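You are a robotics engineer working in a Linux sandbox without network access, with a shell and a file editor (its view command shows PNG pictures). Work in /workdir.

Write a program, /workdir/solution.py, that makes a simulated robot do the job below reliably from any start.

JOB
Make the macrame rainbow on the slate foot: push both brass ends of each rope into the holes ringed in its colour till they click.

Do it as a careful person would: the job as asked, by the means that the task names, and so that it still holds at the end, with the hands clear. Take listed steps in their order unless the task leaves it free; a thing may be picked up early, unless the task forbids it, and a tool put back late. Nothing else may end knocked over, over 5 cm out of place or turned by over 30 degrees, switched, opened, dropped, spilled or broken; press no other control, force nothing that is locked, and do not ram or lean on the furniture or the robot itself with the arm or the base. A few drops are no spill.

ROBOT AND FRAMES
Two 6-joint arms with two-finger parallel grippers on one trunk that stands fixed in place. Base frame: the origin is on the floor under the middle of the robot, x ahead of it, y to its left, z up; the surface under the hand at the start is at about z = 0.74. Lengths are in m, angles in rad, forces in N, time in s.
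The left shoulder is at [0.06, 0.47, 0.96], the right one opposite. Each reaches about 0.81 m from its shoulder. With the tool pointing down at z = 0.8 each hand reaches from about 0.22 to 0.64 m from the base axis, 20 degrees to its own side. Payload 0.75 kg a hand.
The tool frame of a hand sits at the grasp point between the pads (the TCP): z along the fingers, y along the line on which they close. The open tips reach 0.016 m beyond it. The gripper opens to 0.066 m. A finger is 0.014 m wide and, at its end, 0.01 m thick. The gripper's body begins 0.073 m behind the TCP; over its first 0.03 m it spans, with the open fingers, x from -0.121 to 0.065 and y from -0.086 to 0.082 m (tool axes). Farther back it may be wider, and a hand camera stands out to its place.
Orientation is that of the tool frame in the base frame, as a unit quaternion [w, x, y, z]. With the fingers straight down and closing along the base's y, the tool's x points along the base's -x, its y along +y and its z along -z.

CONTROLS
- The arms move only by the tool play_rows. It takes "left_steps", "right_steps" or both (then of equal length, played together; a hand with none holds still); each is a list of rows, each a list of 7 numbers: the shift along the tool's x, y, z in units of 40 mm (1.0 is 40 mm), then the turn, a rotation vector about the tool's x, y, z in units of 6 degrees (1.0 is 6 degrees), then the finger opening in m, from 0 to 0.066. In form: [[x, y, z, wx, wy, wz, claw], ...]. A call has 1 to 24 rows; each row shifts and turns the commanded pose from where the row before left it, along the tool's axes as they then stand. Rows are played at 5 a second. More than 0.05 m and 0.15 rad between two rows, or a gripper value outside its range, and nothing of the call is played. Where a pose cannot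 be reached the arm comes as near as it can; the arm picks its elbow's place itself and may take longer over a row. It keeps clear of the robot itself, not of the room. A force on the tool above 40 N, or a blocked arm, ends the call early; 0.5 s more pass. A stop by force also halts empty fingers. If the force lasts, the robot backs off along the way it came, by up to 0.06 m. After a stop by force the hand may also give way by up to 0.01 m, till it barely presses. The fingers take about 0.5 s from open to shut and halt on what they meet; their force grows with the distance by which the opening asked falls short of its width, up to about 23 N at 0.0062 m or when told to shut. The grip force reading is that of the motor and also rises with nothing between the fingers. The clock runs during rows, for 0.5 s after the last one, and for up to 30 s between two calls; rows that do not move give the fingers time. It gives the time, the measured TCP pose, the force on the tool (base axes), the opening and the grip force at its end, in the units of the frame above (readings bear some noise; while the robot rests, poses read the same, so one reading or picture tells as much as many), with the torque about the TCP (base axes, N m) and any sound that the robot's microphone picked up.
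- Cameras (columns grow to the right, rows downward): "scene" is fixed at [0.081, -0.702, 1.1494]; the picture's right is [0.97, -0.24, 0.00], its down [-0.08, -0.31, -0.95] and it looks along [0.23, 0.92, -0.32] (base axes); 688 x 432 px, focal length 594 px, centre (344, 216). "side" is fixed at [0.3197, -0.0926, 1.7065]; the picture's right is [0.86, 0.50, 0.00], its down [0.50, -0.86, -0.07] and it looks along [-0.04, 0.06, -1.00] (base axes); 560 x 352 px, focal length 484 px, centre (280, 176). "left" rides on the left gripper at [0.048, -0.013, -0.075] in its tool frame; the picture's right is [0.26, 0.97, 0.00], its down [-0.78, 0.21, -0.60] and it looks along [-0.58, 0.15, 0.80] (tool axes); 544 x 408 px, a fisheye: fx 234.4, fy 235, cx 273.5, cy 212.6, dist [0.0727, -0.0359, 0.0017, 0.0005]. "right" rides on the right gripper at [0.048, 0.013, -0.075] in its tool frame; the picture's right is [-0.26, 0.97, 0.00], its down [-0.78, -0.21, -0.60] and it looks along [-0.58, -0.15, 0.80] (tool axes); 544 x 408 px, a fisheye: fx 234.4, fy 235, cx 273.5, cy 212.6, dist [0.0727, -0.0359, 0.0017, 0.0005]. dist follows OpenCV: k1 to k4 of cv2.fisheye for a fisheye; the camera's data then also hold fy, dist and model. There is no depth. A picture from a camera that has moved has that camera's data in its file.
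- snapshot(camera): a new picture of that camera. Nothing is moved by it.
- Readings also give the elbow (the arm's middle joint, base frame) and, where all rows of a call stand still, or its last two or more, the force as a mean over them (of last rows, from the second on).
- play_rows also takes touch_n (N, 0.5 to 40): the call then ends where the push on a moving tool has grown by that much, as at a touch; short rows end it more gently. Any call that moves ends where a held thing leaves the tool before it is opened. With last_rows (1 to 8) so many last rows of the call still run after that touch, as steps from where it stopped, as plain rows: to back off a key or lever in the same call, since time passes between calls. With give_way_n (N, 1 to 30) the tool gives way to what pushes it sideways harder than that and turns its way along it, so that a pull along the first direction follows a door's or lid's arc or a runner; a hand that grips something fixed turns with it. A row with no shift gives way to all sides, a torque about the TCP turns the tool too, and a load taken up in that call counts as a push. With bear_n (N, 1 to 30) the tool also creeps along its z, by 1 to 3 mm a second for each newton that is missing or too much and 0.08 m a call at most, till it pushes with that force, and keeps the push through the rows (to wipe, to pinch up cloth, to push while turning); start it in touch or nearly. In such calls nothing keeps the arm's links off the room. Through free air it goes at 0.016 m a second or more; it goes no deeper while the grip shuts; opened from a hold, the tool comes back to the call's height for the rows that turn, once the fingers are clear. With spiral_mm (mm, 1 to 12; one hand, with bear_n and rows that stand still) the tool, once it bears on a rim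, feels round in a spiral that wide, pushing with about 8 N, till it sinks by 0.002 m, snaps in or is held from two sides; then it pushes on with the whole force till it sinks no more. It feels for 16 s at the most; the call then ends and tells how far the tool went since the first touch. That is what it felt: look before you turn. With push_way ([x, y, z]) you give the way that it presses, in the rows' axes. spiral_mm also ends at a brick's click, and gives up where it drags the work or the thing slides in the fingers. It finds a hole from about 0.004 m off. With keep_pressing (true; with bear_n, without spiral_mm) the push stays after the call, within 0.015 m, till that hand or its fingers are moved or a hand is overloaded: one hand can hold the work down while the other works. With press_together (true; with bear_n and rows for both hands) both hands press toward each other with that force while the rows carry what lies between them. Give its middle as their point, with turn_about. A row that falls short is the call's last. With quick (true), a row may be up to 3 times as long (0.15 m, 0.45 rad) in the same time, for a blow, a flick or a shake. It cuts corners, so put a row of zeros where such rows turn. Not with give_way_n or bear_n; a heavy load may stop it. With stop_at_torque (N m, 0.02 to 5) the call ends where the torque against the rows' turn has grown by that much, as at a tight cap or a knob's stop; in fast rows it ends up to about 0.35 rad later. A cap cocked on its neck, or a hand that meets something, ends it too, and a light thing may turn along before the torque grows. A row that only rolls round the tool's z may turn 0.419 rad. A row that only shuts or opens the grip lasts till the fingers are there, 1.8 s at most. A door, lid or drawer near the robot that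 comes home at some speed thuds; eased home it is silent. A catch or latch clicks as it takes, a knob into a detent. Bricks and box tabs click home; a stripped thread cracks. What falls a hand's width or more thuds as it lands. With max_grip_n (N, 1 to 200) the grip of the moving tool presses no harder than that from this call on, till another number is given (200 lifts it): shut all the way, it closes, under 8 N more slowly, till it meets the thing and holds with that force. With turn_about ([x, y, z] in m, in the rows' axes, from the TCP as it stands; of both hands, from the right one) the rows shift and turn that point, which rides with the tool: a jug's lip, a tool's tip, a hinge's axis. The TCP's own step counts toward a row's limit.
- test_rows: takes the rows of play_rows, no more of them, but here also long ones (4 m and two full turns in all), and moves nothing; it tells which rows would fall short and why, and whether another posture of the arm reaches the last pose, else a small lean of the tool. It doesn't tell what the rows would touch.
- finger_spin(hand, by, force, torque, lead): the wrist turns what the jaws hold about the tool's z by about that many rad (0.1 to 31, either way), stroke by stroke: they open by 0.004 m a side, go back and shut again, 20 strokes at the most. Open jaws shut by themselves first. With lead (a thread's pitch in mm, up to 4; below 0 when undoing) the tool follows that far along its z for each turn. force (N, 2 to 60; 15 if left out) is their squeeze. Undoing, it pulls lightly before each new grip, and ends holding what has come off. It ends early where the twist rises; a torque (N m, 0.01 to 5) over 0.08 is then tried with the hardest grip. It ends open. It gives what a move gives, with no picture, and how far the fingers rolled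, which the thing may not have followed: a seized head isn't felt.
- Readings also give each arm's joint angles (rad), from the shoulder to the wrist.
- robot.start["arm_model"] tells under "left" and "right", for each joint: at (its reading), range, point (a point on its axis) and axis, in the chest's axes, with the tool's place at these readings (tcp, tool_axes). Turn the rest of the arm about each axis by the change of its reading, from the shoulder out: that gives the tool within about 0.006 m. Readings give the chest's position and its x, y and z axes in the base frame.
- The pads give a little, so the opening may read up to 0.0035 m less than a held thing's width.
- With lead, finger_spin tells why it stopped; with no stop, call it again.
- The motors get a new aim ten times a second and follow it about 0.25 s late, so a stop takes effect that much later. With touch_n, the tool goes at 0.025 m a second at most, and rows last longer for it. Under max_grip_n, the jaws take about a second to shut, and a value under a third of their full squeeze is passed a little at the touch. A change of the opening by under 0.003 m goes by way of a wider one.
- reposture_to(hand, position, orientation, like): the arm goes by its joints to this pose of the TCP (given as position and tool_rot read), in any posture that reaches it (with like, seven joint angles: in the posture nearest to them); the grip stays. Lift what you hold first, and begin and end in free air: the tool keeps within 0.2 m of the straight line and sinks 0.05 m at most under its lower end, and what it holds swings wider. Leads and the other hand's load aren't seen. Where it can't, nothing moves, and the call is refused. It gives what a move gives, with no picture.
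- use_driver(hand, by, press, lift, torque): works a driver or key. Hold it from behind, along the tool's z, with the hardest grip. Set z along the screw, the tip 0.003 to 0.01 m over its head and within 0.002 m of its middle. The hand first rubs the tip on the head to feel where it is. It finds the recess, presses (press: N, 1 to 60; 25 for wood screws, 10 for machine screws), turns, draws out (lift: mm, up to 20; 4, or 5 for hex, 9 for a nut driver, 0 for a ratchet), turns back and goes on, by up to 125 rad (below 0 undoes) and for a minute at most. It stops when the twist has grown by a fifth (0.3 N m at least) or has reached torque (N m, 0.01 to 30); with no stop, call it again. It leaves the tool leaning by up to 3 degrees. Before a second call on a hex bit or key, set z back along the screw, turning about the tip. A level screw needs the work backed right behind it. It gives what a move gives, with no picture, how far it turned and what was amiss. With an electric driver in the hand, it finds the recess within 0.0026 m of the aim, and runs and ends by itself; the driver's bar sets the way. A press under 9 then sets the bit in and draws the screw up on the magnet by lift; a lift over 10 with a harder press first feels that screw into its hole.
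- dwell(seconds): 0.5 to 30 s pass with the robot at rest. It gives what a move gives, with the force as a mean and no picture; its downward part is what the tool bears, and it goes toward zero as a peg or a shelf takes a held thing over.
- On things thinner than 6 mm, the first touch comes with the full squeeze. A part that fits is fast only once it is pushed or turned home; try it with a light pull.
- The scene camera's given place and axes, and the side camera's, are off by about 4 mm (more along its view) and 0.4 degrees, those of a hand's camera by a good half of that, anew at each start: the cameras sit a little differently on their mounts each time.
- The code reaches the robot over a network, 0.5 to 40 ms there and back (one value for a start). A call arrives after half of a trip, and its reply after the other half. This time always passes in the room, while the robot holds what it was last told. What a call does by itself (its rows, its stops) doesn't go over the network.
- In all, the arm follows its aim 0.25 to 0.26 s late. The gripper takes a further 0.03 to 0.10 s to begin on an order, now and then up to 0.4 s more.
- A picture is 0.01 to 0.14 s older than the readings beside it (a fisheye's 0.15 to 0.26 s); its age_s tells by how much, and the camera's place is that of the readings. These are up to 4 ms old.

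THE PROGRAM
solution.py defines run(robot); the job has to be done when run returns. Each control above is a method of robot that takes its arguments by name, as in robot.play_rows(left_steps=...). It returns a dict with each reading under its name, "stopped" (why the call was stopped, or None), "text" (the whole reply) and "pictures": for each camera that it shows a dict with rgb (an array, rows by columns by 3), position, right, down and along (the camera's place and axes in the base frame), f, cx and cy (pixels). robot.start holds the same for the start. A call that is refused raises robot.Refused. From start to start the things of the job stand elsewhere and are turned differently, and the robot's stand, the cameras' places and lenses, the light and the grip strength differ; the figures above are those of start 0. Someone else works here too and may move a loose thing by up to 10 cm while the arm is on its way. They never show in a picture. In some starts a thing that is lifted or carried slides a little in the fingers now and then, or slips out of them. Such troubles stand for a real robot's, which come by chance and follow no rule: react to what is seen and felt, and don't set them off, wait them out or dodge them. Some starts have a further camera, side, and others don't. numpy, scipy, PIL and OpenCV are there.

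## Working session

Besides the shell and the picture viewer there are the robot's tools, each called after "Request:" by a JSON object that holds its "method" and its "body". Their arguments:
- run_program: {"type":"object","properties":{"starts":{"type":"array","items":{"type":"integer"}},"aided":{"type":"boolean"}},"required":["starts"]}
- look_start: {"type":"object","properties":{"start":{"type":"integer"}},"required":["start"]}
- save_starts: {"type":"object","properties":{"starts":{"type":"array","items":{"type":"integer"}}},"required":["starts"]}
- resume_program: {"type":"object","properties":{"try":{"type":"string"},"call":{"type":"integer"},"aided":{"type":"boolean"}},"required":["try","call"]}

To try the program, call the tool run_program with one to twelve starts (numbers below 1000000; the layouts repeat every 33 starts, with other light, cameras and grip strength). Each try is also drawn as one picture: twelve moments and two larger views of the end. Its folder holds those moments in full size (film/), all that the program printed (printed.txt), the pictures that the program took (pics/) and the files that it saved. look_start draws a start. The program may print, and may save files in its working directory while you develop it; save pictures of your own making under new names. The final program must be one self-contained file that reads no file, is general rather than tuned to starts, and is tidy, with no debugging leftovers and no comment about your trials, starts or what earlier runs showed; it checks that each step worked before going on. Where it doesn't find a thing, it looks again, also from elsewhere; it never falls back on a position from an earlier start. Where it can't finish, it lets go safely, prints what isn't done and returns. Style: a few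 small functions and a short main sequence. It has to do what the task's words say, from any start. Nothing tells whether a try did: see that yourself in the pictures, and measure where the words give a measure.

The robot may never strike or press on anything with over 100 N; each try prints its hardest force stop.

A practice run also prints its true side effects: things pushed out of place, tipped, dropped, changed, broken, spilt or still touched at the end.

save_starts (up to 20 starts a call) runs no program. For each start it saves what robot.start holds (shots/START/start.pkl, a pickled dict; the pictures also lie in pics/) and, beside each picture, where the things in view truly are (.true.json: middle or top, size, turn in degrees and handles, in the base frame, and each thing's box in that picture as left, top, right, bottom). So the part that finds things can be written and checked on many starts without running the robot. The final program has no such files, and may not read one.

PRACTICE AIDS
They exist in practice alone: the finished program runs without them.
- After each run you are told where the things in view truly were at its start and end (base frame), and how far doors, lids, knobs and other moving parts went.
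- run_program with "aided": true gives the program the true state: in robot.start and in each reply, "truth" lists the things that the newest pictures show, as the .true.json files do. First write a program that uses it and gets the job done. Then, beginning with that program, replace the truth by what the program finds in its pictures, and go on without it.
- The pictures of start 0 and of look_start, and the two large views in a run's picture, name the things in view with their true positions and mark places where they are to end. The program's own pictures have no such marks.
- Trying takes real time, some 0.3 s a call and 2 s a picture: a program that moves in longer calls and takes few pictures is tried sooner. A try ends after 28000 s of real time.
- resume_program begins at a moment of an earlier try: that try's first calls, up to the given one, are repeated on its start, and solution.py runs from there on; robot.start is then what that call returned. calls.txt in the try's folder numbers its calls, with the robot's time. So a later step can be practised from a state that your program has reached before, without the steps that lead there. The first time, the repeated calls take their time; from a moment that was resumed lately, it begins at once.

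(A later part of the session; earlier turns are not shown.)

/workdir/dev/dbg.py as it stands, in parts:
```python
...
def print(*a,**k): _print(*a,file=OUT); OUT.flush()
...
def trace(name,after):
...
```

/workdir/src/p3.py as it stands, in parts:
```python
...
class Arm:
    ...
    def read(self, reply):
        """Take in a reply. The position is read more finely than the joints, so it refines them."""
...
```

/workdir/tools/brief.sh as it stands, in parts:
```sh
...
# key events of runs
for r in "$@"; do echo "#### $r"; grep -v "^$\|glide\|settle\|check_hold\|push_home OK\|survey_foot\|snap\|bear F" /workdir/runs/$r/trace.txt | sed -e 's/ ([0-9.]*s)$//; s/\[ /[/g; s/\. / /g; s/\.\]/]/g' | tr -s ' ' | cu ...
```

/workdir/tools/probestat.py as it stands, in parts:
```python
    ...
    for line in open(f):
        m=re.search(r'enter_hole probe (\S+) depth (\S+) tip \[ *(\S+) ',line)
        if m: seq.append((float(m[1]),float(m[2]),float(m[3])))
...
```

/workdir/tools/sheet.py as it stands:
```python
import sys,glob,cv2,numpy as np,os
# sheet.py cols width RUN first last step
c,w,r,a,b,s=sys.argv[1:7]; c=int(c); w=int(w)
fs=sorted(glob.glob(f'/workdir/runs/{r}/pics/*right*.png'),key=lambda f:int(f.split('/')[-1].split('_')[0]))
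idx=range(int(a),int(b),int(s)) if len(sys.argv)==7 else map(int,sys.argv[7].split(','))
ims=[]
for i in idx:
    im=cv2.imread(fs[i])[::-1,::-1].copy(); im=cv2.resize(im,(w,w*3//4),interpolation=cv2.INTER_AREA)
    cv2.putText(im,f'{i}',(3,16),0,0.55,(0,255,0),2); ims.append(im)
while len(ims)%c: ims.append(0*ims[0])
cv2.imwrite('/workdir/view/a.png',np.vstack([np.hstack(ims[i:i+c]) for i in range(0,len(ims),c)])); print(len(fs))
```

Request:
{"method": "run_program", "body": {"starts": [828,829,820,763,759,767], "aided": true}}

```text
start 828: the program ran to its end; ended at 1167 s after 930 calls; force stops 0; side effects: none; picture: runs/072_start828/film.png
truly, at the start (base frame, m): blue rope middle [0.361, -0.104, 0.747]; blue rope brass end middle [0.373, -0.042, 0.748], turned -31.0 degrees; blue rope brass end middle [0.408, -0.061, 0.748], turned 152.0 degrees; yellow rope middle [0.273, -0.009, 0.747]; yellow rope brass end middle [0.284, 0.078, 0.748], turned -107.0 degrees; yellow rope brass end middle [0.321, 0.06, 0.748], turned -135.0 degrees; red rope middle [0.249, -0.322, 0.753]; red rope brass end middle [0.338, -0.266, 0.749], turned -9.0 degrees; red rope brass end middle [0.335, -0.325, 0.749], turned 26.0 degrees; white cord middle [0.616, -0.238, 0.741]; rainbow picture card middle [0.431, 0.202, 0.803], turned -104.0 degrees; slate rainbow foot middle [0.504, -0.08, 0.756], turned -95.0 degrees; red tea towel middle [0.491, -0.704, 0.756]; maroon cord middle [0.616, 0.048, 0.741]
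truly, at the end (base frame, m): blue rope middle [0.503, -0.082, 0.838]; blue rope brass end middle [0.499, -0.117, 0.778], turned -7.0 degrees; blue rope brass end middle [0.505, -0.046, 0.778], turned -6.0 degrees; yellow rope middle [0.504, -0.082, 0.857]; yellow rope brass end middle [0.496, -0.145, 0.778], turned -12.0 degrees; yellow rope brass end middle [0.507, -0.018, 0.778], turned -8.0 degrees; red rope middle [0.528, -0.084, 0.871]; red rope brass end middle [0.51, 0.01, 0.778], turned 178.0 degrees; red rope brass end middle [0.494, -0.172, 0.778], turned -125.0 degrees; white cord middle [0.616, -0.238, 0.741]; slate rainbow foot middle [0.502, -0.081, 0.756], turned -95.0 degrees; rainbow picture card middle [0.431, 0.203, 0.803], turned -104.0 degrees; red tea towel middle [0.491, -0.704, 0.756]
SEATED {'red': {1, -1}, 'yellow': {1, -1}, 'blue': {1, -1}}

start 829: the program ran to its end; ended at 1254 s after 1003 calls; force stops 0; side effects: none; picture: runs/072_start829/film.png
truly, at the start (base frame, m): blue rope middle [0.315, -0.069, 0.768]; blue rope brass end middle [0.375, -0.047, 0.749], turned 154.0 degrees; blue rope brass end middle [0.37, -0.103, 0.749], turned 171.0 degrees; yellow rope middle [0.319, -0.085, 0.747]; yellow rope brass end middle [0.296, -0.003, 0.748], turned 1.0 degrees; yellow rope brass end middle [0.338, 0.0, 0.748], turned 86.0 degrees; red rope middle [0.215, -0.076, 0.747]; red rope brass end middle [0.2, 0.029, 0.748], turned -1.0 degrees; red rope brass end middle [0.24, 0.027, 0.748], turned 176.0 degrees; slate rainbow foot middle [0.488, -0.061, 0.756], turned -88.0 degrees; rainbow picture card middle [0.513, 0.193, 0.803], turned -81.0 degrees
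truly, at the end (base frame, m): blue rope middle [0.483, -0.064, 0.838]; blue rope brass end middle [0.485, -0.098, 0.778], turned -11.0 degrees; blue rope brass end middle [0.484, -0.027, 0.778], turned -1.0 degrees; yellow rope middle [0.486, -0.064, 0.858]; yellow rope brass end middle [0.485, -0.127, 0.778], turned 2.0 degrees; yellow rope brass end middle [0.484, 0.001, 0.778], turned 1.0 degrees; red rope middle [0.495, -0.064, 0.877]; red rope brass end middle [0.485, -0.154, 0.778], turned 7.0 degrees; red rope brass end middle [0.484, 0.029, 0.778], turned -11.0 degrees; slate rainbow foot middle [0.484, -0.063, 0.756], turned -89.0 degrees
SEATED {'red': {1, -1}, 'yellow': {1, -1}, 'blue': {1, -1}}

start 820: the program ran to its end; ended at 1770 s after 1394 calls; force stops 0; side effects: none; picture: runs/072_start820/film.png
truly, at the start (base frame, m): blue rope middle [0.336, 0.083, 0.762]; blue rope brass end middle [0.324, 0.019, 0.748], turned -174.0 degrees; blue rope brass end middle [0.381, 0.035, 0.749], turned -78.0 degrees; yellow rope middle [0.315, -0.011, 0.747]; yellow rope brass end middle [0.298, 0.075, 0.748], turned -6.0 degrees; yellow rope brass end middle [0.349, 0.069, 0.748], turned -132.0 degrees; red rope middle [0.285, 0.043, 0.755]; red rope brass end middle [0.257, -0.06, 0.748], turned -16.0 degrees; red rope brass end middle [0.199, -0.029, 0.749], turned -55.0 degrees; rainbow picture card middle [0.518, 0.147, 0.803], turned -84.0 degrees; slate rainbow foot middle [0.501, -0.116, 0.756], turned -105.0 degrees; white cord middle [0.616, -0.238, 0.741]; maroon cord middle [0.616, 0.048, 0.741]
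truly, at the end (base frame, m): blue rope middle [0.496, -0.112, 0.837]; blue rope brass end middle [0.51, -0.082, 0.778], turned -172.0 degrees; blue rope brass end middle [0.49, -0.151, 0.778], turned -152.0 degrees; yellow rope middle [0.501, -0.117, 0.857]; yellow rope brass end middle [0.482, -0.178, 0.779], turned -22.0 degrees; yellow rope brass end middle [0.517, -0.056, 0.778], turned -21.0 degrees; red rope middle [0.493, -0.116, 0.874]; red rope brass end middle [0.474, -0.205, 0.778], turned -23.0 degrees; red rope brass end middle [0.525, -0.029, 0.778], turned -10.0 degrees; slate rainbow foot middle [0.5, -0.117, 0.756], turned -106.0 degrees; white cord middle [0.616, -0.238, 0.741]
SEATED {'red': {1, -1}, 'yellow': {1, -1}, 'blue': {1, -1}}

start 763: the program ran to its end; ended at 1184 s after 935 calls; force stops 0; side effects: none; picture: runs/072_start763/film.png
truly, at the start (base frame, m): blue rope middle [0.315, -0.069, 0.768]; blue rope brass end middle [0.375, -0.047, 0.749], turned 154.0 degrees; blue rope brass end middle [0.37, -0.103, 0.749], turned 171.0 degrees; yellow rope middle [0.319, -0.085, 0.747]; yellow rope brass end middle [0.296, -0.003, 0.748], turned 1.0 degrees; yellow rope brass end middle [0.338, 0.0, 0.748], turned 86.0 degrees; red rope middle [0.215, -0.076, 0.747]; red rope brass end middle [0.2, 0.029, 0.748], turned -1.0 degrees; red rope brass end middle [0.24, 0.027, 0.748], turned 177.0 degrees; rainbow picture card middle [0.513, 0.193, 0.803], turned -81.0 degrees; slate rainbow foot middle [0.488, -0.061, 0.756], turned -88.0 degrees; white cord middle [0.616, -0.238, 0.741]; maroon cord middle [0.616, 0.048, 0.741]
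truly, at the end (base frame, m): blue rope middle [0.485, -0.062, 0.838]; blue rope brass end middle [0.487, -0.097, 0.778], turned -27.0 degrees; blue rope brass end middle [0.486, -0.026, 0.778], turned -2.0 degrees; yellow rope middle [0.487, -0.062, 0.858]; yellow rope brass end middle [0.488, -0.125, 0.778], turned 0.0 degrees; yellow rope brass end middle [0.485, 0.002, 0.778], turned 0.0 degrees; red rope middle [0.496, -0.062, 0.877]; red rope brass end middle [0.489, -0.153, 0.778], turned 6.0 degrees; red rope brass end middle [0.485, 0.03, 0.778], turned -5.0 degrees; slate rainbow foot middle [0.487, -0.061, 0.756], turned -89.0 degrees; white cord middle [0.616, -0.238, 0.741]
SEATED {'red': {1, -1}, 'yellow': {1, -1}, 'blue': {1, -1}}

start 759: the program ran to its end; ended at 1396 s after 1138 calls; force stops 0; side effects: none; picture: runs/072_start759/film.png
truly, at the start (base frame, m): blue rope middle [0.357, -0.038, 0.747]; blue rope brass end middle [0.352, 0.025, 0.748], turned -15.0 degrees; blue rope brass end middle [0.391, 0.016, 0.748], turned 168.0 degrees; yellow rope middle [0.242, -0.026, 0.757]; yellow rope brass end middle [0.26, 0.057, 0.748], turned -114.0 degrees; yellow rope brass end middle [0.305, 0.031, 0.748], turned 157.0 degrees; red rope middle [0.247, -0.117, 0.753]; red rope brass end middle [0.198, -0.015, 0.748], turned -154.0 degrees; red rope brass end middle [0.264, -0.019, 0.748], turned 178.0 degrees; rainbow picture card middle [0.504, 0.179, 0.803], turned -79.0 degrees; slate rainbow foot middle [0.508, -0.08, 0.756], turned -107.0 degrees; maroon cord middle [0.616, 0.048, 0.741]; white cord middle [0.616, -0.238, 0.741]
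truly, at the end (base frame, m): blue rope middle [0.508, -0.08, 0.838]; blue rope brass end middle [0.497, -0.113, 0.778], turned -18.0 degrees; blue rope brass end middle [0.518, -0.046, 0.778], turned 6.0 degrees; yellow rope middle [0.497, -0.079, 0.854]; yellow rope brass end middle [0.488, -0.14, 0.778], turned -43.0 degrees; yellow rope brass end middle [0.527, -0.019, 0.778], turned -17.0 degrees; red rope middle [0.506, -0.073, 0.874]; red rope brass end middle [0.48, -0.167, 0.778], turned -12.0 degrees; red rope brass end middle [0.535, 0.008, 0.778], turned -23.0 degrees; slate rainbow foot middle [0.507, -0.08, 0.756], turned -107.0 degrees; white cord middle [0.616, -0.238, 0.741]
SEATED {'red': {1, -1}, 'yellow': {1, -1}, 'blue': {1, -1}}

start 767: the program ran to its end; ended at 1405 s after 1097 calls; force stops 0; side effects: none; picture: runs/072_start767/film.png
truly, at the start (base frame, m): blue rope middle [0.353, -0.089, 0.747]; blue rope brass end middle [0.333, -0.028, 0.748], turned -117.0 degrees; blue rope brass end middle [0.373, -0.028, 0.748], turned -179.0 degrees; yellow rope middle [0.331, -0.036, 0.752]; yellow rope brass end middle [0.311, 0.045, 0.748], turned 3.0 degrees; yellow rope brass end middle [0.351, 0.047, 0.748], turned -177.0 degrees; red rope middle [0.258, -0.115, 0.747]; red rope brass end middle [0.203, -0.025, 0.748], turned 22.0 degrees; red rope brass end middle [0.24, -0.011, 0.748], turned -160.0 degrees; rainbow picture card middle [0.488, 0.177, 0.803], turned -107.0 degrees; slate rainbow foot middle [0.461, -0.093, 0.756], turned -99.0 degrees; maroon cord middle [0.616, 0.048, 0.741]
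truly, at the end (base frame, m): blue rope middle [0.459, -0.095, 0.838]; blue rope brass end middle [0.451, -0.129, 0.778], turned -19.0 degrees; blue rope brass end middle [0.465, -0.059, 0.778], turned -15.0 degrees; yellow rope middle [0.463, -0.093, 0.858]; yellow rope brass end middle [0.47, -0.031, 0.778], turned 164.0 degrees; yellow rope brass end middle [0.446, -0.156, 0.778], turned 161.0 degrees; red rope middle [0.457, -0.093, 0.877]; red rope brass end middle [0.475, -0.004, 0.778], turned 170.0 degrees; red rope brass end middle [0.441, -0.184, 0.778], turned 170.0 degrees; slate rainbow foot middle [0.458, -0.094, 0.756], turned -101.0 degrees
SEATED {'red': {1, -1}, 'yellow': {1, -1}, 'blue': {1, -1}}
```

```bash
cd /workdir; for r in runs/072_*; do echo "### $r"; grep "THROW\|plan_haul\|turned_aside\|set_down\|rope: \|Error\|plan_rehang\|thud\|enter_hole\|push_home OK" $r/trace.txt | sed -e 's/ ([0-9.]*s)$//; s/\[ /[/g; s/\. / /g; s/\.\]/]/g; s/tip .*//; s/ ax .* shift/ shift/; s/enter_hole probe/eh/' | tr -s ' ' | sed 's/^ *\[[0-9]* [0-9.]*s* /[/' | cut -c1-100 | tr '\n' ';'; echo; done
```

```text
### runs/072_start759
[v33] eh -9.0 depth 0.4 ;red rope: PROVOKED;[v34] set_down origin True at [264.7 -285.9 768.5];[v50] eh -1.5 depth 4.6 ;[v50] push_home OK;[v53] THROW 0.13 0.2;[v56] plan_haul none;[v56] plan_haul cost 0.00 at [527 -57 866] (foot [26 24 94]) shift [-94.9 -4.2 0 ];[v64] eh -1.5 depth 4.5 ;[v64] push_home OK;[v81] eh -9.0 depth 0.1 ;yellow rope: PROVOKED;[v82] set_down origin True at [411.7 -306 763.4];[v99] eh -1.5 depth 4.3 ;[v99] push_home OK;[v107] eh -1.5 depth 0.9 ;[v110] eh 0.5 depth 5.1 ;[v110] push_home OK;[v128] eh -9.0 depth 0.4 ;[v130] eh -9.0 depth 0.4 ;[v131] turned_aside side -1 by 12;[v134] eh -9.0 depth 0.3 ;blue rope: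 PROVOKED;blue rope: no loose end can be gripped;[v190] eh -1.5 depth 4.2 ;[v190] push_home OK;[v199] eh -1.5 depth 4.7 ;[v199] push_home OK;
### runs/072_start763
[v23] eh -9.0 depth 0.1 ;red rope: PROVOKED;[v24] set_down origin True at [420.9 -256 769.1];[v41] eh -1.5 depth 3.6 ;[v41] push_home OK;[v44] THROW 0.13 0.2;[v47] plan_haul cost 0.00 at [553 -81 904] (foot [59 -16 132]) shift [-110.6 -8.5 0 ];[v55] eh -1.5 depth 3.9 ;[v55] push_home OK;[v83] eh -9.0 depth 0.0 ;yellow rope: PROVOKED;[v84] set_down origin True at [299.2 -22.9 764.8];[v100] eh -1.5 depth 3.9 ;[v100] push_home OK;[v103] plan_rehang cost 0.35 at [460 -57 808] (foot [-34 10 36]) shift [-15.2 -19.4 39.9];[v111] eh -1.5 depth 3.8 ;[v111] push_home OK;[v126] eh -9.0 depth -0.1 ;[v130] eh -9.0 depth -0.0 ;[v131] turned_aside side -1 by 8;[v132] eh -9.0 depth -0.2 ;blue rope: PROVOKED;[v133] set_down origin True at [383 -355.4 763.8];[v148] eh -1.5 depth 4.2 ;[v148] push_home OK;[v157] eh -1.5 depth 4.3 ;[v157] push_home OK;
### runs/072_start767
[v23] eh -9.0 depth -0.2 ;red rope: PROVOKED;[v46] eh -1.5 depth 4.1 ;[v46] push_home OK;[v49] THROW 0.19 0.12;[v52] plan_haul none;[v52] plan_haul none;red rope: no loose end can be gripped;[v57] plan_haul none;[v57] plan_haul cost 0.00 at [472 -92 901] (foot [ 6 2 129]) shift [-49.4 33.1 0 ];[v67] eh -1.5 depth 5.7 ;[v67] push_home OK;[v82] eh -9.0 depth -0.1 ;yellow rope: PROVOKED;yellow rope: the grip is too shallow;[v94] set_down origin False at [341.7 -68.1 771.9];[v126] eh -1.5 depth 4.5 ;[v126] push_home OK;[v129] plan_rehang cost 0.70 at [429 -64 795] (foot [-40 23 23]) shift [-20.6 -25.5 40.1];[v137] eh -1.5 depth 4.5 ;[v137] push_home OK;[v155] eh -9.0 depth 0.2 ;[v157] eh -9.0 depth 0.2 ;[v158] turned_aside side -1 by 8;[v159] eh -9.0 depth 0.1 ;blue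 rope: PROVOKED;[v185] eh -1.5 depth 6.4 ;[v185] push_home OK;[v193] eh -1.5 depth 4.4 ;[v193] push_home OK;
### runs/072_start820
red rope: the grip is too shallow;[v15] set_down origin False at [260.7 -42.4 762.3];[play_rows] {'heard': 'thud'};[v38] eh -9.0 depth 0.4 ;red rope: PROVOKED;[v39] set_down origin True at [237.5 -274.5 763.9];[v64] eh -1.5 depth 4.7 ;[v64] push_home OK;[v69] THROW 0.13 0.2;red rope: no loose end can be gripped;[v89] plan_haul cost 0.30 at [555 -169 791] (foot [69 -34 19]) shift [-111.6 39.6 10.6];red rope: the fingers closed on nothing, or on the wrong thing;[v99] eh -1.5 depth 3.7 ;[v99] push_home OK;[v114] eh -9.0 depth 0.3 ;yellow rope: PROVOKED;[v115] set_down origin True at [305.1 -309.1 764.5];[v130] eh -1.5 depth 6.5 ;[v130] push_home OK;[v139] eh -1.5 depth 7.0 ;[v139] push_home OK;[v160] eh -9.0 depth 0.2 ;[v163] eh -9.0 depth 0.1 ;[v164] turned_aside side -1 by 8;[v166] eh -9.0 depth 0.3 ;blue rope: PROVOKED;[v167] set_down origin True at [385.1 5.7 763 ];[v182] eh -1.5 depth 0.6 ;[v184] eh 0.5 depth 2.6 ;[v185] turned_aside side 1 by -8;[v186] eh -3.7 depth 0.3 ;[v188] eh -0.5 depth 2.8 ;[v191] eh -2.5 depth 0.5 ;[v194] eh 3.0 depth 4.4 ;[v197] eh -6.0 depth -0.2 ;blue rope: the pin did not go home;[v199] set_down origin True at [389.6 -39.7 764.1];blue rope: something is in the fingers' way;[v228] eh -1.5 depth 3.6 ;[v228] push_home OK;[v237] eh -1.5 depth 5.3 ;[v237] push_home OK;
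### runs/072_start828
[v17] eh -9.0 depth -0.6 ;red rope: PROVOKED;[v18] set_down origin True at [325 -275.8 768.2];[v40] eh -1.5 depth 3.6 ;[v40] push_home OK;[v43] THROW 0.19 0.08;[v46] plan_haul cost 0.00 at [591 -45 882] (foot [81 47 110]) shift [-132.9 -10.3 0 ];[v54] eh -1.5 depth 6.1 ;[v54] push_home OK;[v69] eh -9.0 depth 0.3 ;yellow rope: PROVOKED;[v70] set_down origin True at [322.8 42.9 766.3];[v92] eh -1.5 depth 4.3 ;[v92] push_home OK;[v96] plan_rehang cost 0.77 at [472 -77 809] (foot [-33 5 37]) shift [-16.8 -6.9 39.7];[v105] eh -1.5 depth 4.3 ;[v105] push_home OK;[v120] eh -9.0 depth 0.2 ;[v122] eh -9.0 depth 0.2 ;[v123] turned_aside side -1 by 8;[v124] eh -9.0 depth -0.1 ;blue rope: PROVOKED;[v125] set_down origin True at [365.3 -51.9 767.9];[v140] eh -1.5 depth 4.1 ;[v140] push_home OK;[v150] eh -1.5 depth 3.9 ;[v150] push_home OK;
### runs/072_start829
[v23] eh -9.0 depth -0.3 ;red rope: PROVOKED;[v24] set_down origin True at [442.8 -258 765.8];[v38] eh -1.5 depth 4.4 ;[v38] push_home OK;[v41] THROW 0.13 0.2;[v44] plan_haul cost 0.52 at [536 -118 906] (foot [43 -55 134]) shift [-73.8 2.5 0 ];[v52] eh -1.5 depth 6.2 ;[v52] push_home OK;yellow rope: the plug is hidden, or not where it was seen;[v97] eh -9.0 depth -0.1 ;yellow rope: PROVOKED;[v98] set_down origin True at [303.6 -127.2 763.2];[v113] eh -1.5 depth 3.5 ;[v113] push_home OK;[v116] plan_rehang cost 1.00 at [458 -59 809] (foot [-33 6 37]) shift [-15.6 -10.4 40 ];yellow rope: something is in the fingers' way;[v130] eh -1.5 depth 4.0 ;[v130] push_home OK;[v145] eh -9.0 depth -0.0 ;[v147] eh -9.0 depth -0.2 ;[v148] turned_aside side -1 by 4;[v149] eh -9.0 depth -0.5 ;blue rope: PROVOKED;[v150] set_down origin True at [348.7 62.1 762.4];[v165] eh -1.5 depth 4.1 ;[v165] push_home OK;[v174] eh -1.5 depth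 4.4 ;[v174] push_home OK;
```

```bash
cd /workdir; for r in 072_start759 072_start767; do grep -A9 PROVOKED runs/$r/trace.txt | cut -c1-150 | tail -n 24 | head -24; echo; done; awk '/v167\] set_down/{b=1} b' runs/072_start820/trace.txt | grep -v "glide\|settle" | sed -n '8,75p' | cut -c1-140; python tools/sheet.py 6 315 072_start820 178 202 1
```

```text
[166 206s v34] recover opening 0.066 (18.1s)
[173 212s v36] inspect {'red': set(), 'yellow': set(), 'blue': set()} (4.2s)
--
yellow rope: PROVOKED
[447 542s v82]      glide miss [-1.4 -1.5 -7. ] [ 0.2  0.5 -0.3] F [ 5. 10. -7.]
[448 544s v82]      glide miss [1.  0.3 0.7] [ 0.1  0.1 -0.4] F [ 5. 11. -6.]
[449 547s v82]      glide miss [1.5 2.9 4.7] [-0.2 -0.7  0.4] F [-3. -6.  4.]
[455 556s v82]      glide miss [-0.  -4.4 -1. ] [-0.2 -0.4  0.2] F [-3.  0.  3.]
[455 556s v82] set_down origin True at [ 411.7 -306.   763.4] (12.6s)
[457 559s v82]      glide miss [1.1 0.  1.6] [ 0.1  0.1 -0.2] F [ 5.  1. -5.]
[458 561s v82]      glide miss [-1.8 -0.6  0.2] [0.4 0.1 0.1] F [ 4.  1. -4.]
[459 562s v82] recover opening 0.066 (16.4s)
[466 569s v84] inspect {'red': {1, -1}, 'yellow': set(), 'blue': set()} (4.3s)
--
blue rope: PROVOKED
[772 934s v135]      glide miss [-1.5 -2.  -2.6] [ 0.2  0.3 -0.2] F [ 3.  6. -7.]
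[773 938s v135]      glide miss [-0.2  0.   1.9] [ 0.1  0.  -0.1] F [ 1.  7. -5.]
   [774 939.4 play_rows] {'right hand out of reach, approached as far as the arm can': "row 5 (row 5: the arm would meet the robot's body; short by 0.
[777 944s v135]      glide miss [ 0.6 -0.5  0.6] [-0.   0.   0.2] F [ 2.  6. -6.]
[778 946s v135]      glide miss [-0.1 -1.8 -2.8] [ 0.3 -0.  -0.4] F [ 0.  1. -5.]
[779 947s v135] recover opening 0.066 (13.0s)
[785 951s v137] inspect {'red': {1, -1}, 'yellow': {1, -1}, 'blue': set()} (3.8s)
[806 968s v143] loose_ends blue 0.59@[403. -69. 754.][-0.8  0.1 -0.5] 0.55@[410. -24. 753.][-0.9  0.1 -0.5] (2.5s)
[812 974s v145] loose_ends blue 0.73@[403. -69. 754.][-0.8  0.  -0.5] 0.71@[410. -24. 753.][-0.9  0.1 -0.5] (3.2s)

[153 187s v32] loose_ends red 0.92@[ 359. -184.  748.][ 0.8 -0.5 -0. ] (2.4s)
[153 187s v32] plan_grasp cost 1.27 at [ 359. -184.  748.] (foot [ -92. -106.  -24.]) ax [ 0.84 -0.54 -0.02] z [ 0.32 -0.34 -0.88] op 0.021 y-3.5 wris
--
yellow rope: PROVOKED
[469 598s v83]      glide miss [-0.3 -0.2 -3. ] [ 0.1 -0.   0.1] F [ 5. 10. -6.]
[470 602s v83]      glide miss [-0.4  1.   2.4] [-0.1 -0.4  0.1] F [ 1.  7. -5.]
   [471 603.9 play_rows] {'right hand out of reach, approached as far as the arm can': "row 6 (row 6: the arm would meet the robot's body; short by 0.
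[474 608s v83]      glide miss [ 0.5  1.  -0.9] [-0.2 -0.1  0.3] F [ 2. 11. -7.]
[475 610s v83]      glide miss [-1.3 -1.3 -1.2] [ 0.2 -0.2 -0.1] F [ 1.  7. -5.]
[476 612s v83] recover opening 0.066 (12.7s)
[482 617s v85] inspect {'red': {1, -1}, 'yellow': set(), 'blue': set()} (6.7s)
[501 633s v91] loose_ends yellow 0.89@[301.   6. 747.][ 0.8  0.7 -0. ] 0.81@[344. -60. 762.][ 0.9  0.4 -0.1] (1.9s)
[501 633s v91] plan_grasp cost 1.15 at [344. -60. 762.] (foot [-125.   14.  -10.]) ax [ 0.93  0.37 -0.05] z [ 0.19  0.7  -0.68] op 0.020 y0.0 wrist 1 
--
blue rope: PROVOKED
[888 1148s v160]      glide miss [-0.8 -0.5 -0.7] [-0.2  0.1  0. ] F [ 3.  4. -6.]
[889 1152s v160]      glide miss [0.3 1.9 0.9] [-0.4 -0.3  0. ] F [ 2.  7. -6.]
   [890 1153.1 play_rows] {'right hand out of reach, approached as far as the arm can': "row 4 (row 4: the arm would meet the robot's body; short by 0
   [893 1156.9 play_rows] {'right hand out of reach, approached as far as the arm can': "row 6 (row 6: the arm would meet the robot's body; short by 0
   [896 1160.2 play_rows] {'right hand out of reach, approached as far as the arm can': "row 3 (row 3: the arm would meet the robot's body; short by 0
[897 1161s v160] recover opening 0.024 (10.3s)
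[903 1165s v162] inspect {'red': {1, -1}, 'yellow': {1, -1}, 'blue': set()} (3.0s)
[923 1182s v168] loose_ends blue 0.74@[ 339. -111.  752.][-0.9  0.1 -0.4] 0.65@[341. -70. 752.][-1.   0.  -0.3] (5.2s)
[929 1190s v170] loose_ends blue 0.82@[ 339. -111.  751.][-0.9  0.1 -0.4] 0.78@[341. -70. 752.][-0.9  0.  -0.3] (6.0s)

[965 1212s v177] sidestep 0.8 score 0.97 (0.0s)
[973 1222s v178] check_hold c [ 3.4  0.  13.4] ang 67.4 yaw 0.1 fit 0.52 tip [-96.1  59.5 -20.6] rings 0 F [2. 5. 0.] w 0.0141 (0.2s)
[973 1222s v178] pick_up held [ 3.4  0.  13.4] ang 67 fit 0.52 w 0.0141 (11.0s)
[975 1224s v179] check_hold c [ 3.3  0.  13.2] ang 67.3 yaw 0.1 fit 0.59 tip [-97.   56.2  15.3] rings 5 F [ 2.  3. -5.] w 0.0141 (1.0s)
   [978] REFUSED reposture_to it found no way there; nothing moved
[988 1241s v180] check_hold c [ 3.2  0.  12.9] ang 64.7 yaw 0.0 fit 0.74 tip [-85.3  35.5  19.4] rings 59 F [-3. -8.  4.] w 0.0141 (1.2s)
[990 1245s v180] carry_first heading 0 side 1 (16.4s)
[991 1245s v181] check_hold c [ 3.1  0.  13.1] ang 66.0 yaw 0.0 fit 0.59 tip [-0.6 33.5  4.1] rings 50 F [-6. -7.  3.] w 0.0141 (0.9s)
[999 1255s v182] check_hold c [ 3.2  0.  12.8] ang 65.2 yaw 0.1 fit 0.61 tip [-1.3 35.3  2.2] rings 47 F [-3. -3.  1.] w 0.0141 (1.1s)
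[1003 1262s v182] enter_hole probe -1.5 depth 0.6 tip [ 0.5 37.3 -0.6] (22.9s)
[1007 1266s v183] check_hold c [ 3.4  0.  12.5] ang 65.2 yaw 0.1 fit 0.64 tip [ 0.9 34.7  6.8] rings 51 F [ 6.  9. -6.] w 0.0141 (1.0s)
[1007 1266s v183] withdraw depth -6.8 (6.3s)
[1013 1274s v184] check_hold c [ 3.   0.  13.1] ang 64.5 yaw 0.0 fit 0.55 tip [ 1.6 36.   2.3] rings 46 F [ 3.  7. -6.] w 0.0141 (1.1s)
[1017 1281s v184] enter_hole probe 0.5 depth 2.6 tip [ 2.1 35.7 -2.6] (20.4s)
[1022 1287s v185] check_hold c [ 3.2  0.  13. ] ang 66.4 yaw 0.0 fit 0.58 tip [ 0.8 35.4  7.5] rings 53 F [ 5.  8. -7.] w 0.0141 (0.8s)
[1022 1287s v185] withdraw depth -7.5 (7.7s)
[1022 1287s v185] turned_aside side 1 by -8 (0.0s)
[1029 1296s v186] check_hold c [ 3.   0.  13.2] ang 64.8 yaw 0.0 fit 0.55 tip [-3.  37.2  3.3] rings 43 F [ -7. -10.   4.] w 0.0141 (1.0s)
[1033 1304s v186] enter_hole probe -3.7 depth 0.3 tip [-1.5 38.6 -0.3] (21.7s)
[1037 1308s v187] check_hold c [ 3.1  0.  13.1] ang 65.2 yaw 0.0 fit 0.55 tip [-2.1 37.8  4.8] rings 49 F [ 5. 11. -7.] w 0.0141 (0.9s)
[1037 1308s v187] withdraw depth -4.8 (6.5s)
[1045 1318s v188] check_hold c [ 2.9  0.  13.4] ang 64.7 yaw 0.1 fit 0.56 tip [ 0.3 35.5  3.6] rings 45 F [1. 2. 1.] w 0.0141 (0.9s)
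[1049 1326s v188] enter_hole probe -0.5 depth 2.8 tip [ 1.6 35.5 -2.8] (22.7s)
   [1050] bear F [0.6, -2.0, 7.5] z 0.8057
   [1051] bear F [-0.9, -4.1, 11.0] z 0.8056
   [1052] bear F [-4.5, -7.6, 14.1] z 0.8055
   [1053] bear F [-2.6, -8.2, 15.7] z 0.8055
   [1054] bear F [-2.7, -8.2, 16.3] z 0.8055
[1055 1333s v188] press False depth 2.6 (9.8s)
[1056 1333s v189] check_hold c [ 3.3  0.  13. ] ang 67.1 yaw 0.0 fit 0.41 tip [ 0.4 35.5 -3. ] rings 35 F [-2. -1.  1.] w 0.0141 (1.1s)
[1061 1339s v190] check_hold c [ 3.1  0.  13.2] ang 65.6 yaw 0.1 fit 0.55 tip [ 1.2 34.5  8.5] rings 45 F [ 6. 10. -6.] w 0.0141 (1.0s)
[1061 1339s v190] withdraw depth -8.5 (8.7s)
[1069 1350s v191] check_hold c [ 3.   0.  13.4] ang 63.8 yaw 0.1 fit 0.55 tip [-2.1 36.7  3.5] rings 46 F [-6. -8.  2.] w 0.0141 (1.0s)
[1073 1357s v191] enter_hole probe -2.5 depth 0.5 tip [-0.9 37.3 -0.5] (23.3s)
   [1074] bear F [6.1, 8.8, 4.7] z 0.8083
   [1075] bear F [1.3, 1.5, 10.3] z 0.8082
   [1076] bear F [0.9, -0.9, 12.8] z 0.8081
   [1077] bear F [-3.5, -8.9, 16.3] z 0.8082
   [1078] bear F [0.4, -3.6, 16.3] z 0.8082
[1079 1365s v191] press False depth 0.1 (10.1s)
[1080 1365s v192] check_hold c [ 2.7  0.  13.7] ang 61.8 yaw -0.0 fit 0.44 tip [ 1.  36.9  0.2] rings 40 F [ 2.  6. -0.] w 0.0141 (1.3s)
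[1084 1369s v193] check_hold c [ 2.8  0.  13.5] ang 63.1 yaw 0.1 fit 0.53 tip [-0.2 36.6  5.2] rings 47 F [ 5. 11. -8.] w 0.0141 (0.9s)
[1084 1369s v193] withdraw depth -5.2 (6.4s)
[1092 1379s v194] check_hold c [ 2.9  0.  13.6] ang 64.2 yaw 0.1 fit 0.55 tip [ 3.5 35.1  1.5] rings 44 F [ 6.  8. -7.] w 0.0141 (1.1s)
[1096 1388s v194] enter_hole probe 3.0 depth 4.4 tip [ 3.4 34.9 -4.4] (25.1s)
   [1097] bear F [-3.1, -4.5, 8.5] z 0.8045
   [1098] bear F [-7.2, -9.7, 11.7] z 0.8044
   [1099] bear F [-3.3, -6.5, 13.0] z 0.8044
   [1100] bear F [-5.0, -8.5, 15.9] z 0.8043
   [1101] bear F [-3.4, -6.6, 17.7] z 0.8043
[1102 1395s v194] press False depth 4.3 (10.1s)
[1103 1395s v195] check_hold c [ 3.2  0.  12.9] ang 67.3 yaw -0.0 fit 0.45 tip [ 0.1 35.4 -4.1] rings 32 F [-0.  3. -0.] w 0.0141 (1.0s)
[1108 1401s v196] check_hold c [ 3.1  0.  13.2] ang 65.4 yaw 0.1 fit 0.55 tip [ 1.  34.5  7.1] rings 45 F [ 6. 10. -8.] w 0.0141 (1.0s)
[1108 1401s v196] withdraw depth -7.1 (9.2s)
[1116 1412s v197] check_hold c [ 3.   0.  13.1] ang 63.0 yaw 0.1 fit 0.61 tip [-5.1 35.9  4.4] rings 48 F [ 3.  6. -5.] w 0.0141 (1.1s)
[1120 1421s v197] enter_hole probe -6.0 depth -0.2 tip [-4.1 39.1  0.2] (24.1s)
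   [1121] bear F [1.1, 3.1, 6.3] z 0.8086
   [1122] bear F [-1.4, -1.4, 9.7] z 0.8086
   [1123] bear F [-5.5, -7.9, 14.4] z 0.8085
   [1124] bear F [1.4, 3.2, 13.9] z 0.8084
   [1125] bear F [-4.0, -7.3, 19.3] z 0.8083
[1126 1428s v197] press False depth -0.4 (10.2s)
[1127 1428s v198] check_hold c [ 2.7  0.  13.6] ang 62.7 yaw 0.0 fit 0.50 tip [-3.  39.   0.2] rings 40 F [ 3.  6. -1.] w 0.0141 (1.2s)
[1131 1433s v199] check_hold c [ 3.   0.  13.4] ang 65.3 yaw 0.1 fit 0.56 tip [-4.5 38.8  7.8] rings 46 F [ 3.  5. -6.] w 0.0141 (1.1s)
[1131 1433s v199] withdraw depth -7.8 (7.1s)
blue rope: the pin did not go home
   [1137] REFUSED reposture_to it found no way there; nothing moved
[1143 1456s v199] set_down origin True at [389.6 -39.7 764.1] (19.1s)
241
```

View /workdir/view/a.png

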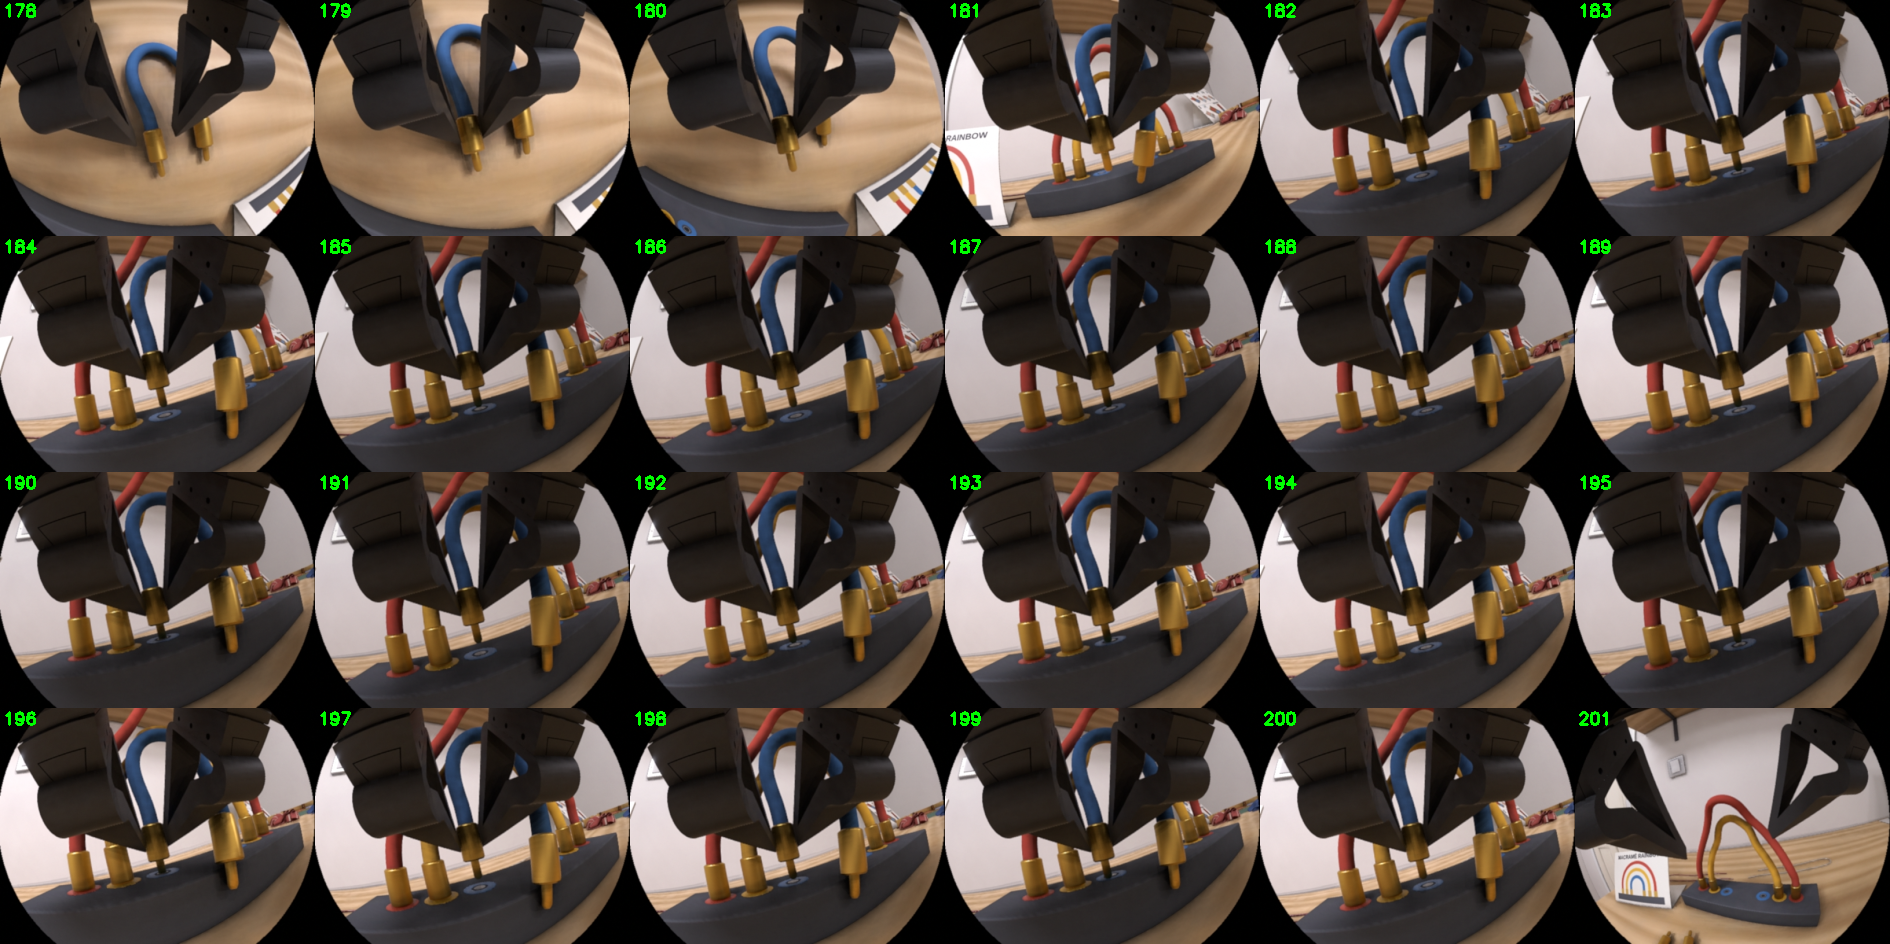

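```bash
cd /workdir; cat > tools/t84.py <<'E'
import glob,re,collections,numpy as np
R=[]
for f in sorted(glob.glob('/workdir/runs/0[3-7]*/trace.txt')):
    t=open(f).read()
    if 'probe -8.0' in t or int(f.split('/')[-2][:3])<33: continue
    cur=None
    for line in t.splitlines():
        m=re.search(r'pick_up held .* ang (\S+)',line)
        if m: a0=float(m.group(1))
        m=re.search(r'check_hold c .* ang (\S+) .* tip \[\s*(\S+)\s+(\S+)\s',line)
        if m: a=float(m.group(1)); y=float(m.group(3))
        if 'carry_first' in line or 'carry_second' in line: cur=dict(run=f.split('/')[-2],first='first' in line,d=[],p=[],a0=a0)
        m=re.search(r'enter_hole probe (\S+) depth (\S+)',line)
        if m and cur:
            if m.group(1)=='-9.0': cur=None; continue
            cur['d'].append(float(m.group(2))); cur.setdefault('a',a); cur.setdefault('col',{36:'blue',64:'yellow',92:'red'}[min((36,64,92),key=lambda k:abs(abs(y)-k))])
        m=re.search(r'\] press (\w+) depth (\S+)',line)
        if m and cur: cur['p'].append((m.group(1)=='True',float(m.group(2))))
        if ('push_home OK' in line or 'recover' in line) and cur:
            cur['ok']='OK' in line
            if cur['d']: R.append(cur)
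            cur=None
for first in (True,False):
  for col in ('red','yellow','blue'):
    for lo,hi in ((0,50),(50,56),(56,62),(62,99)):
        S=[r for r in R if r['first']==first and r['col']==col and lo<=r['a']<hi]
        if S: print('first' if first else 'second',col,lo,hi,'n',len(S),'1st probe',sum(len(r['d'])==1 for r in S),'ok',sum(r['ok'] for r in S),[ (r['run'][:3]+':'+r['run'][9:],int(r['a']),[p[1] for p in r['p']]) for r in S if not r['ok']][:7])
E
python tools/t84.py
```

```text
first red 0 50 n 2 1st probe 1 ok 2 []
first red 50 56 n 16 1st probe 15 ok 16 []
first red 56 62 n 55 1st probe 50 ok 53 [('058:253', 61, []), ('058:274', 60, [])]
first red 62 99 n 69 1st probe 66 ok 66 [('058:268', 62, []), ('058:275', 65, []), ('064:712', 62, [18.0])]
first yellow 50 56 n 2 1st probe 2 ok 2 []
first yellow 56 62 n 62 1st probe 58 ok 59 [('033:38', 61, []), ('058:241', 59, []), ('058:269', 59, [])]
first yellow 62 99 n 66 1st probe 64 ok 61 [('058:253', 64, []), ('058:267', 62, []), ('058:268', 65, [12.5]), ('058:270', 64, []), ('058:273', 62, [])]
first blue 50 56 n 5 1st probe 4 ok 5 []
first blue 56 62 n 45 1st probe 39 ok 42 [('035:83', 60, [11.5]), ('058:290', 60, []), ('059:556', 60, [22.0])]
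first blue 62 99 n 82 1st probe 73 ok 72 [('033:43', 63, [15.9]), ('036:70', 64, [7.3, 10.7]), ('058:271', 63, []), ('058:275', 64, []), ('060:589', 65, []), ('060:589', 66, [23.5]), ('064:710', 66, [8.1])]
second red 0 50 n 4 1st probe 4 ok 4 []
second red 50 56 n 5 1st probe 5 ok 5 []
second red 56 62 n 18 1st probe 17 ok 16 [('054:257', 59, [10.2]), ('058:273', 60, [])]
second red 62 99 n 121 1st probe 116 ok 114 [('054:253', 78, [13.6]), ('058:253', 68, [23.1]), ('058:269', 69, [24.9]), ('058:269', 69, [20.0]), ('058:269', 71, [23.4]), ('058:271', 64, [22.5]), ('058:290', 62, [])]
second yellow 0 50 n 8 1st probe 8 ok 8 []
second yellow 50 56 n 15 1st probe 15 ok 14 [('058:267', 50, [])]
second yellow 56 62 n 60 1st probe 57 ok 57 [('058:269', 61, []), ('058:271', 59, [19.4]), ('058:290', 58, [])]
second yellow 62 99 n 47 1st probe 45 ok 46 [('062:601', 65, [])]
second blue 0 50 n 1 1st probe 1 ok 1 []
second blue 50 56 n 1 1st probe 1 ok 1 []
second blue 56 62 n 7 1st probe 6 ok 7 []
second blue 62 99 n 119 1st probe 113 ok 116 [('058:269', 70, [22.5]), ('058:271', 66, []), ('064:706', 66, [15.9])]
```

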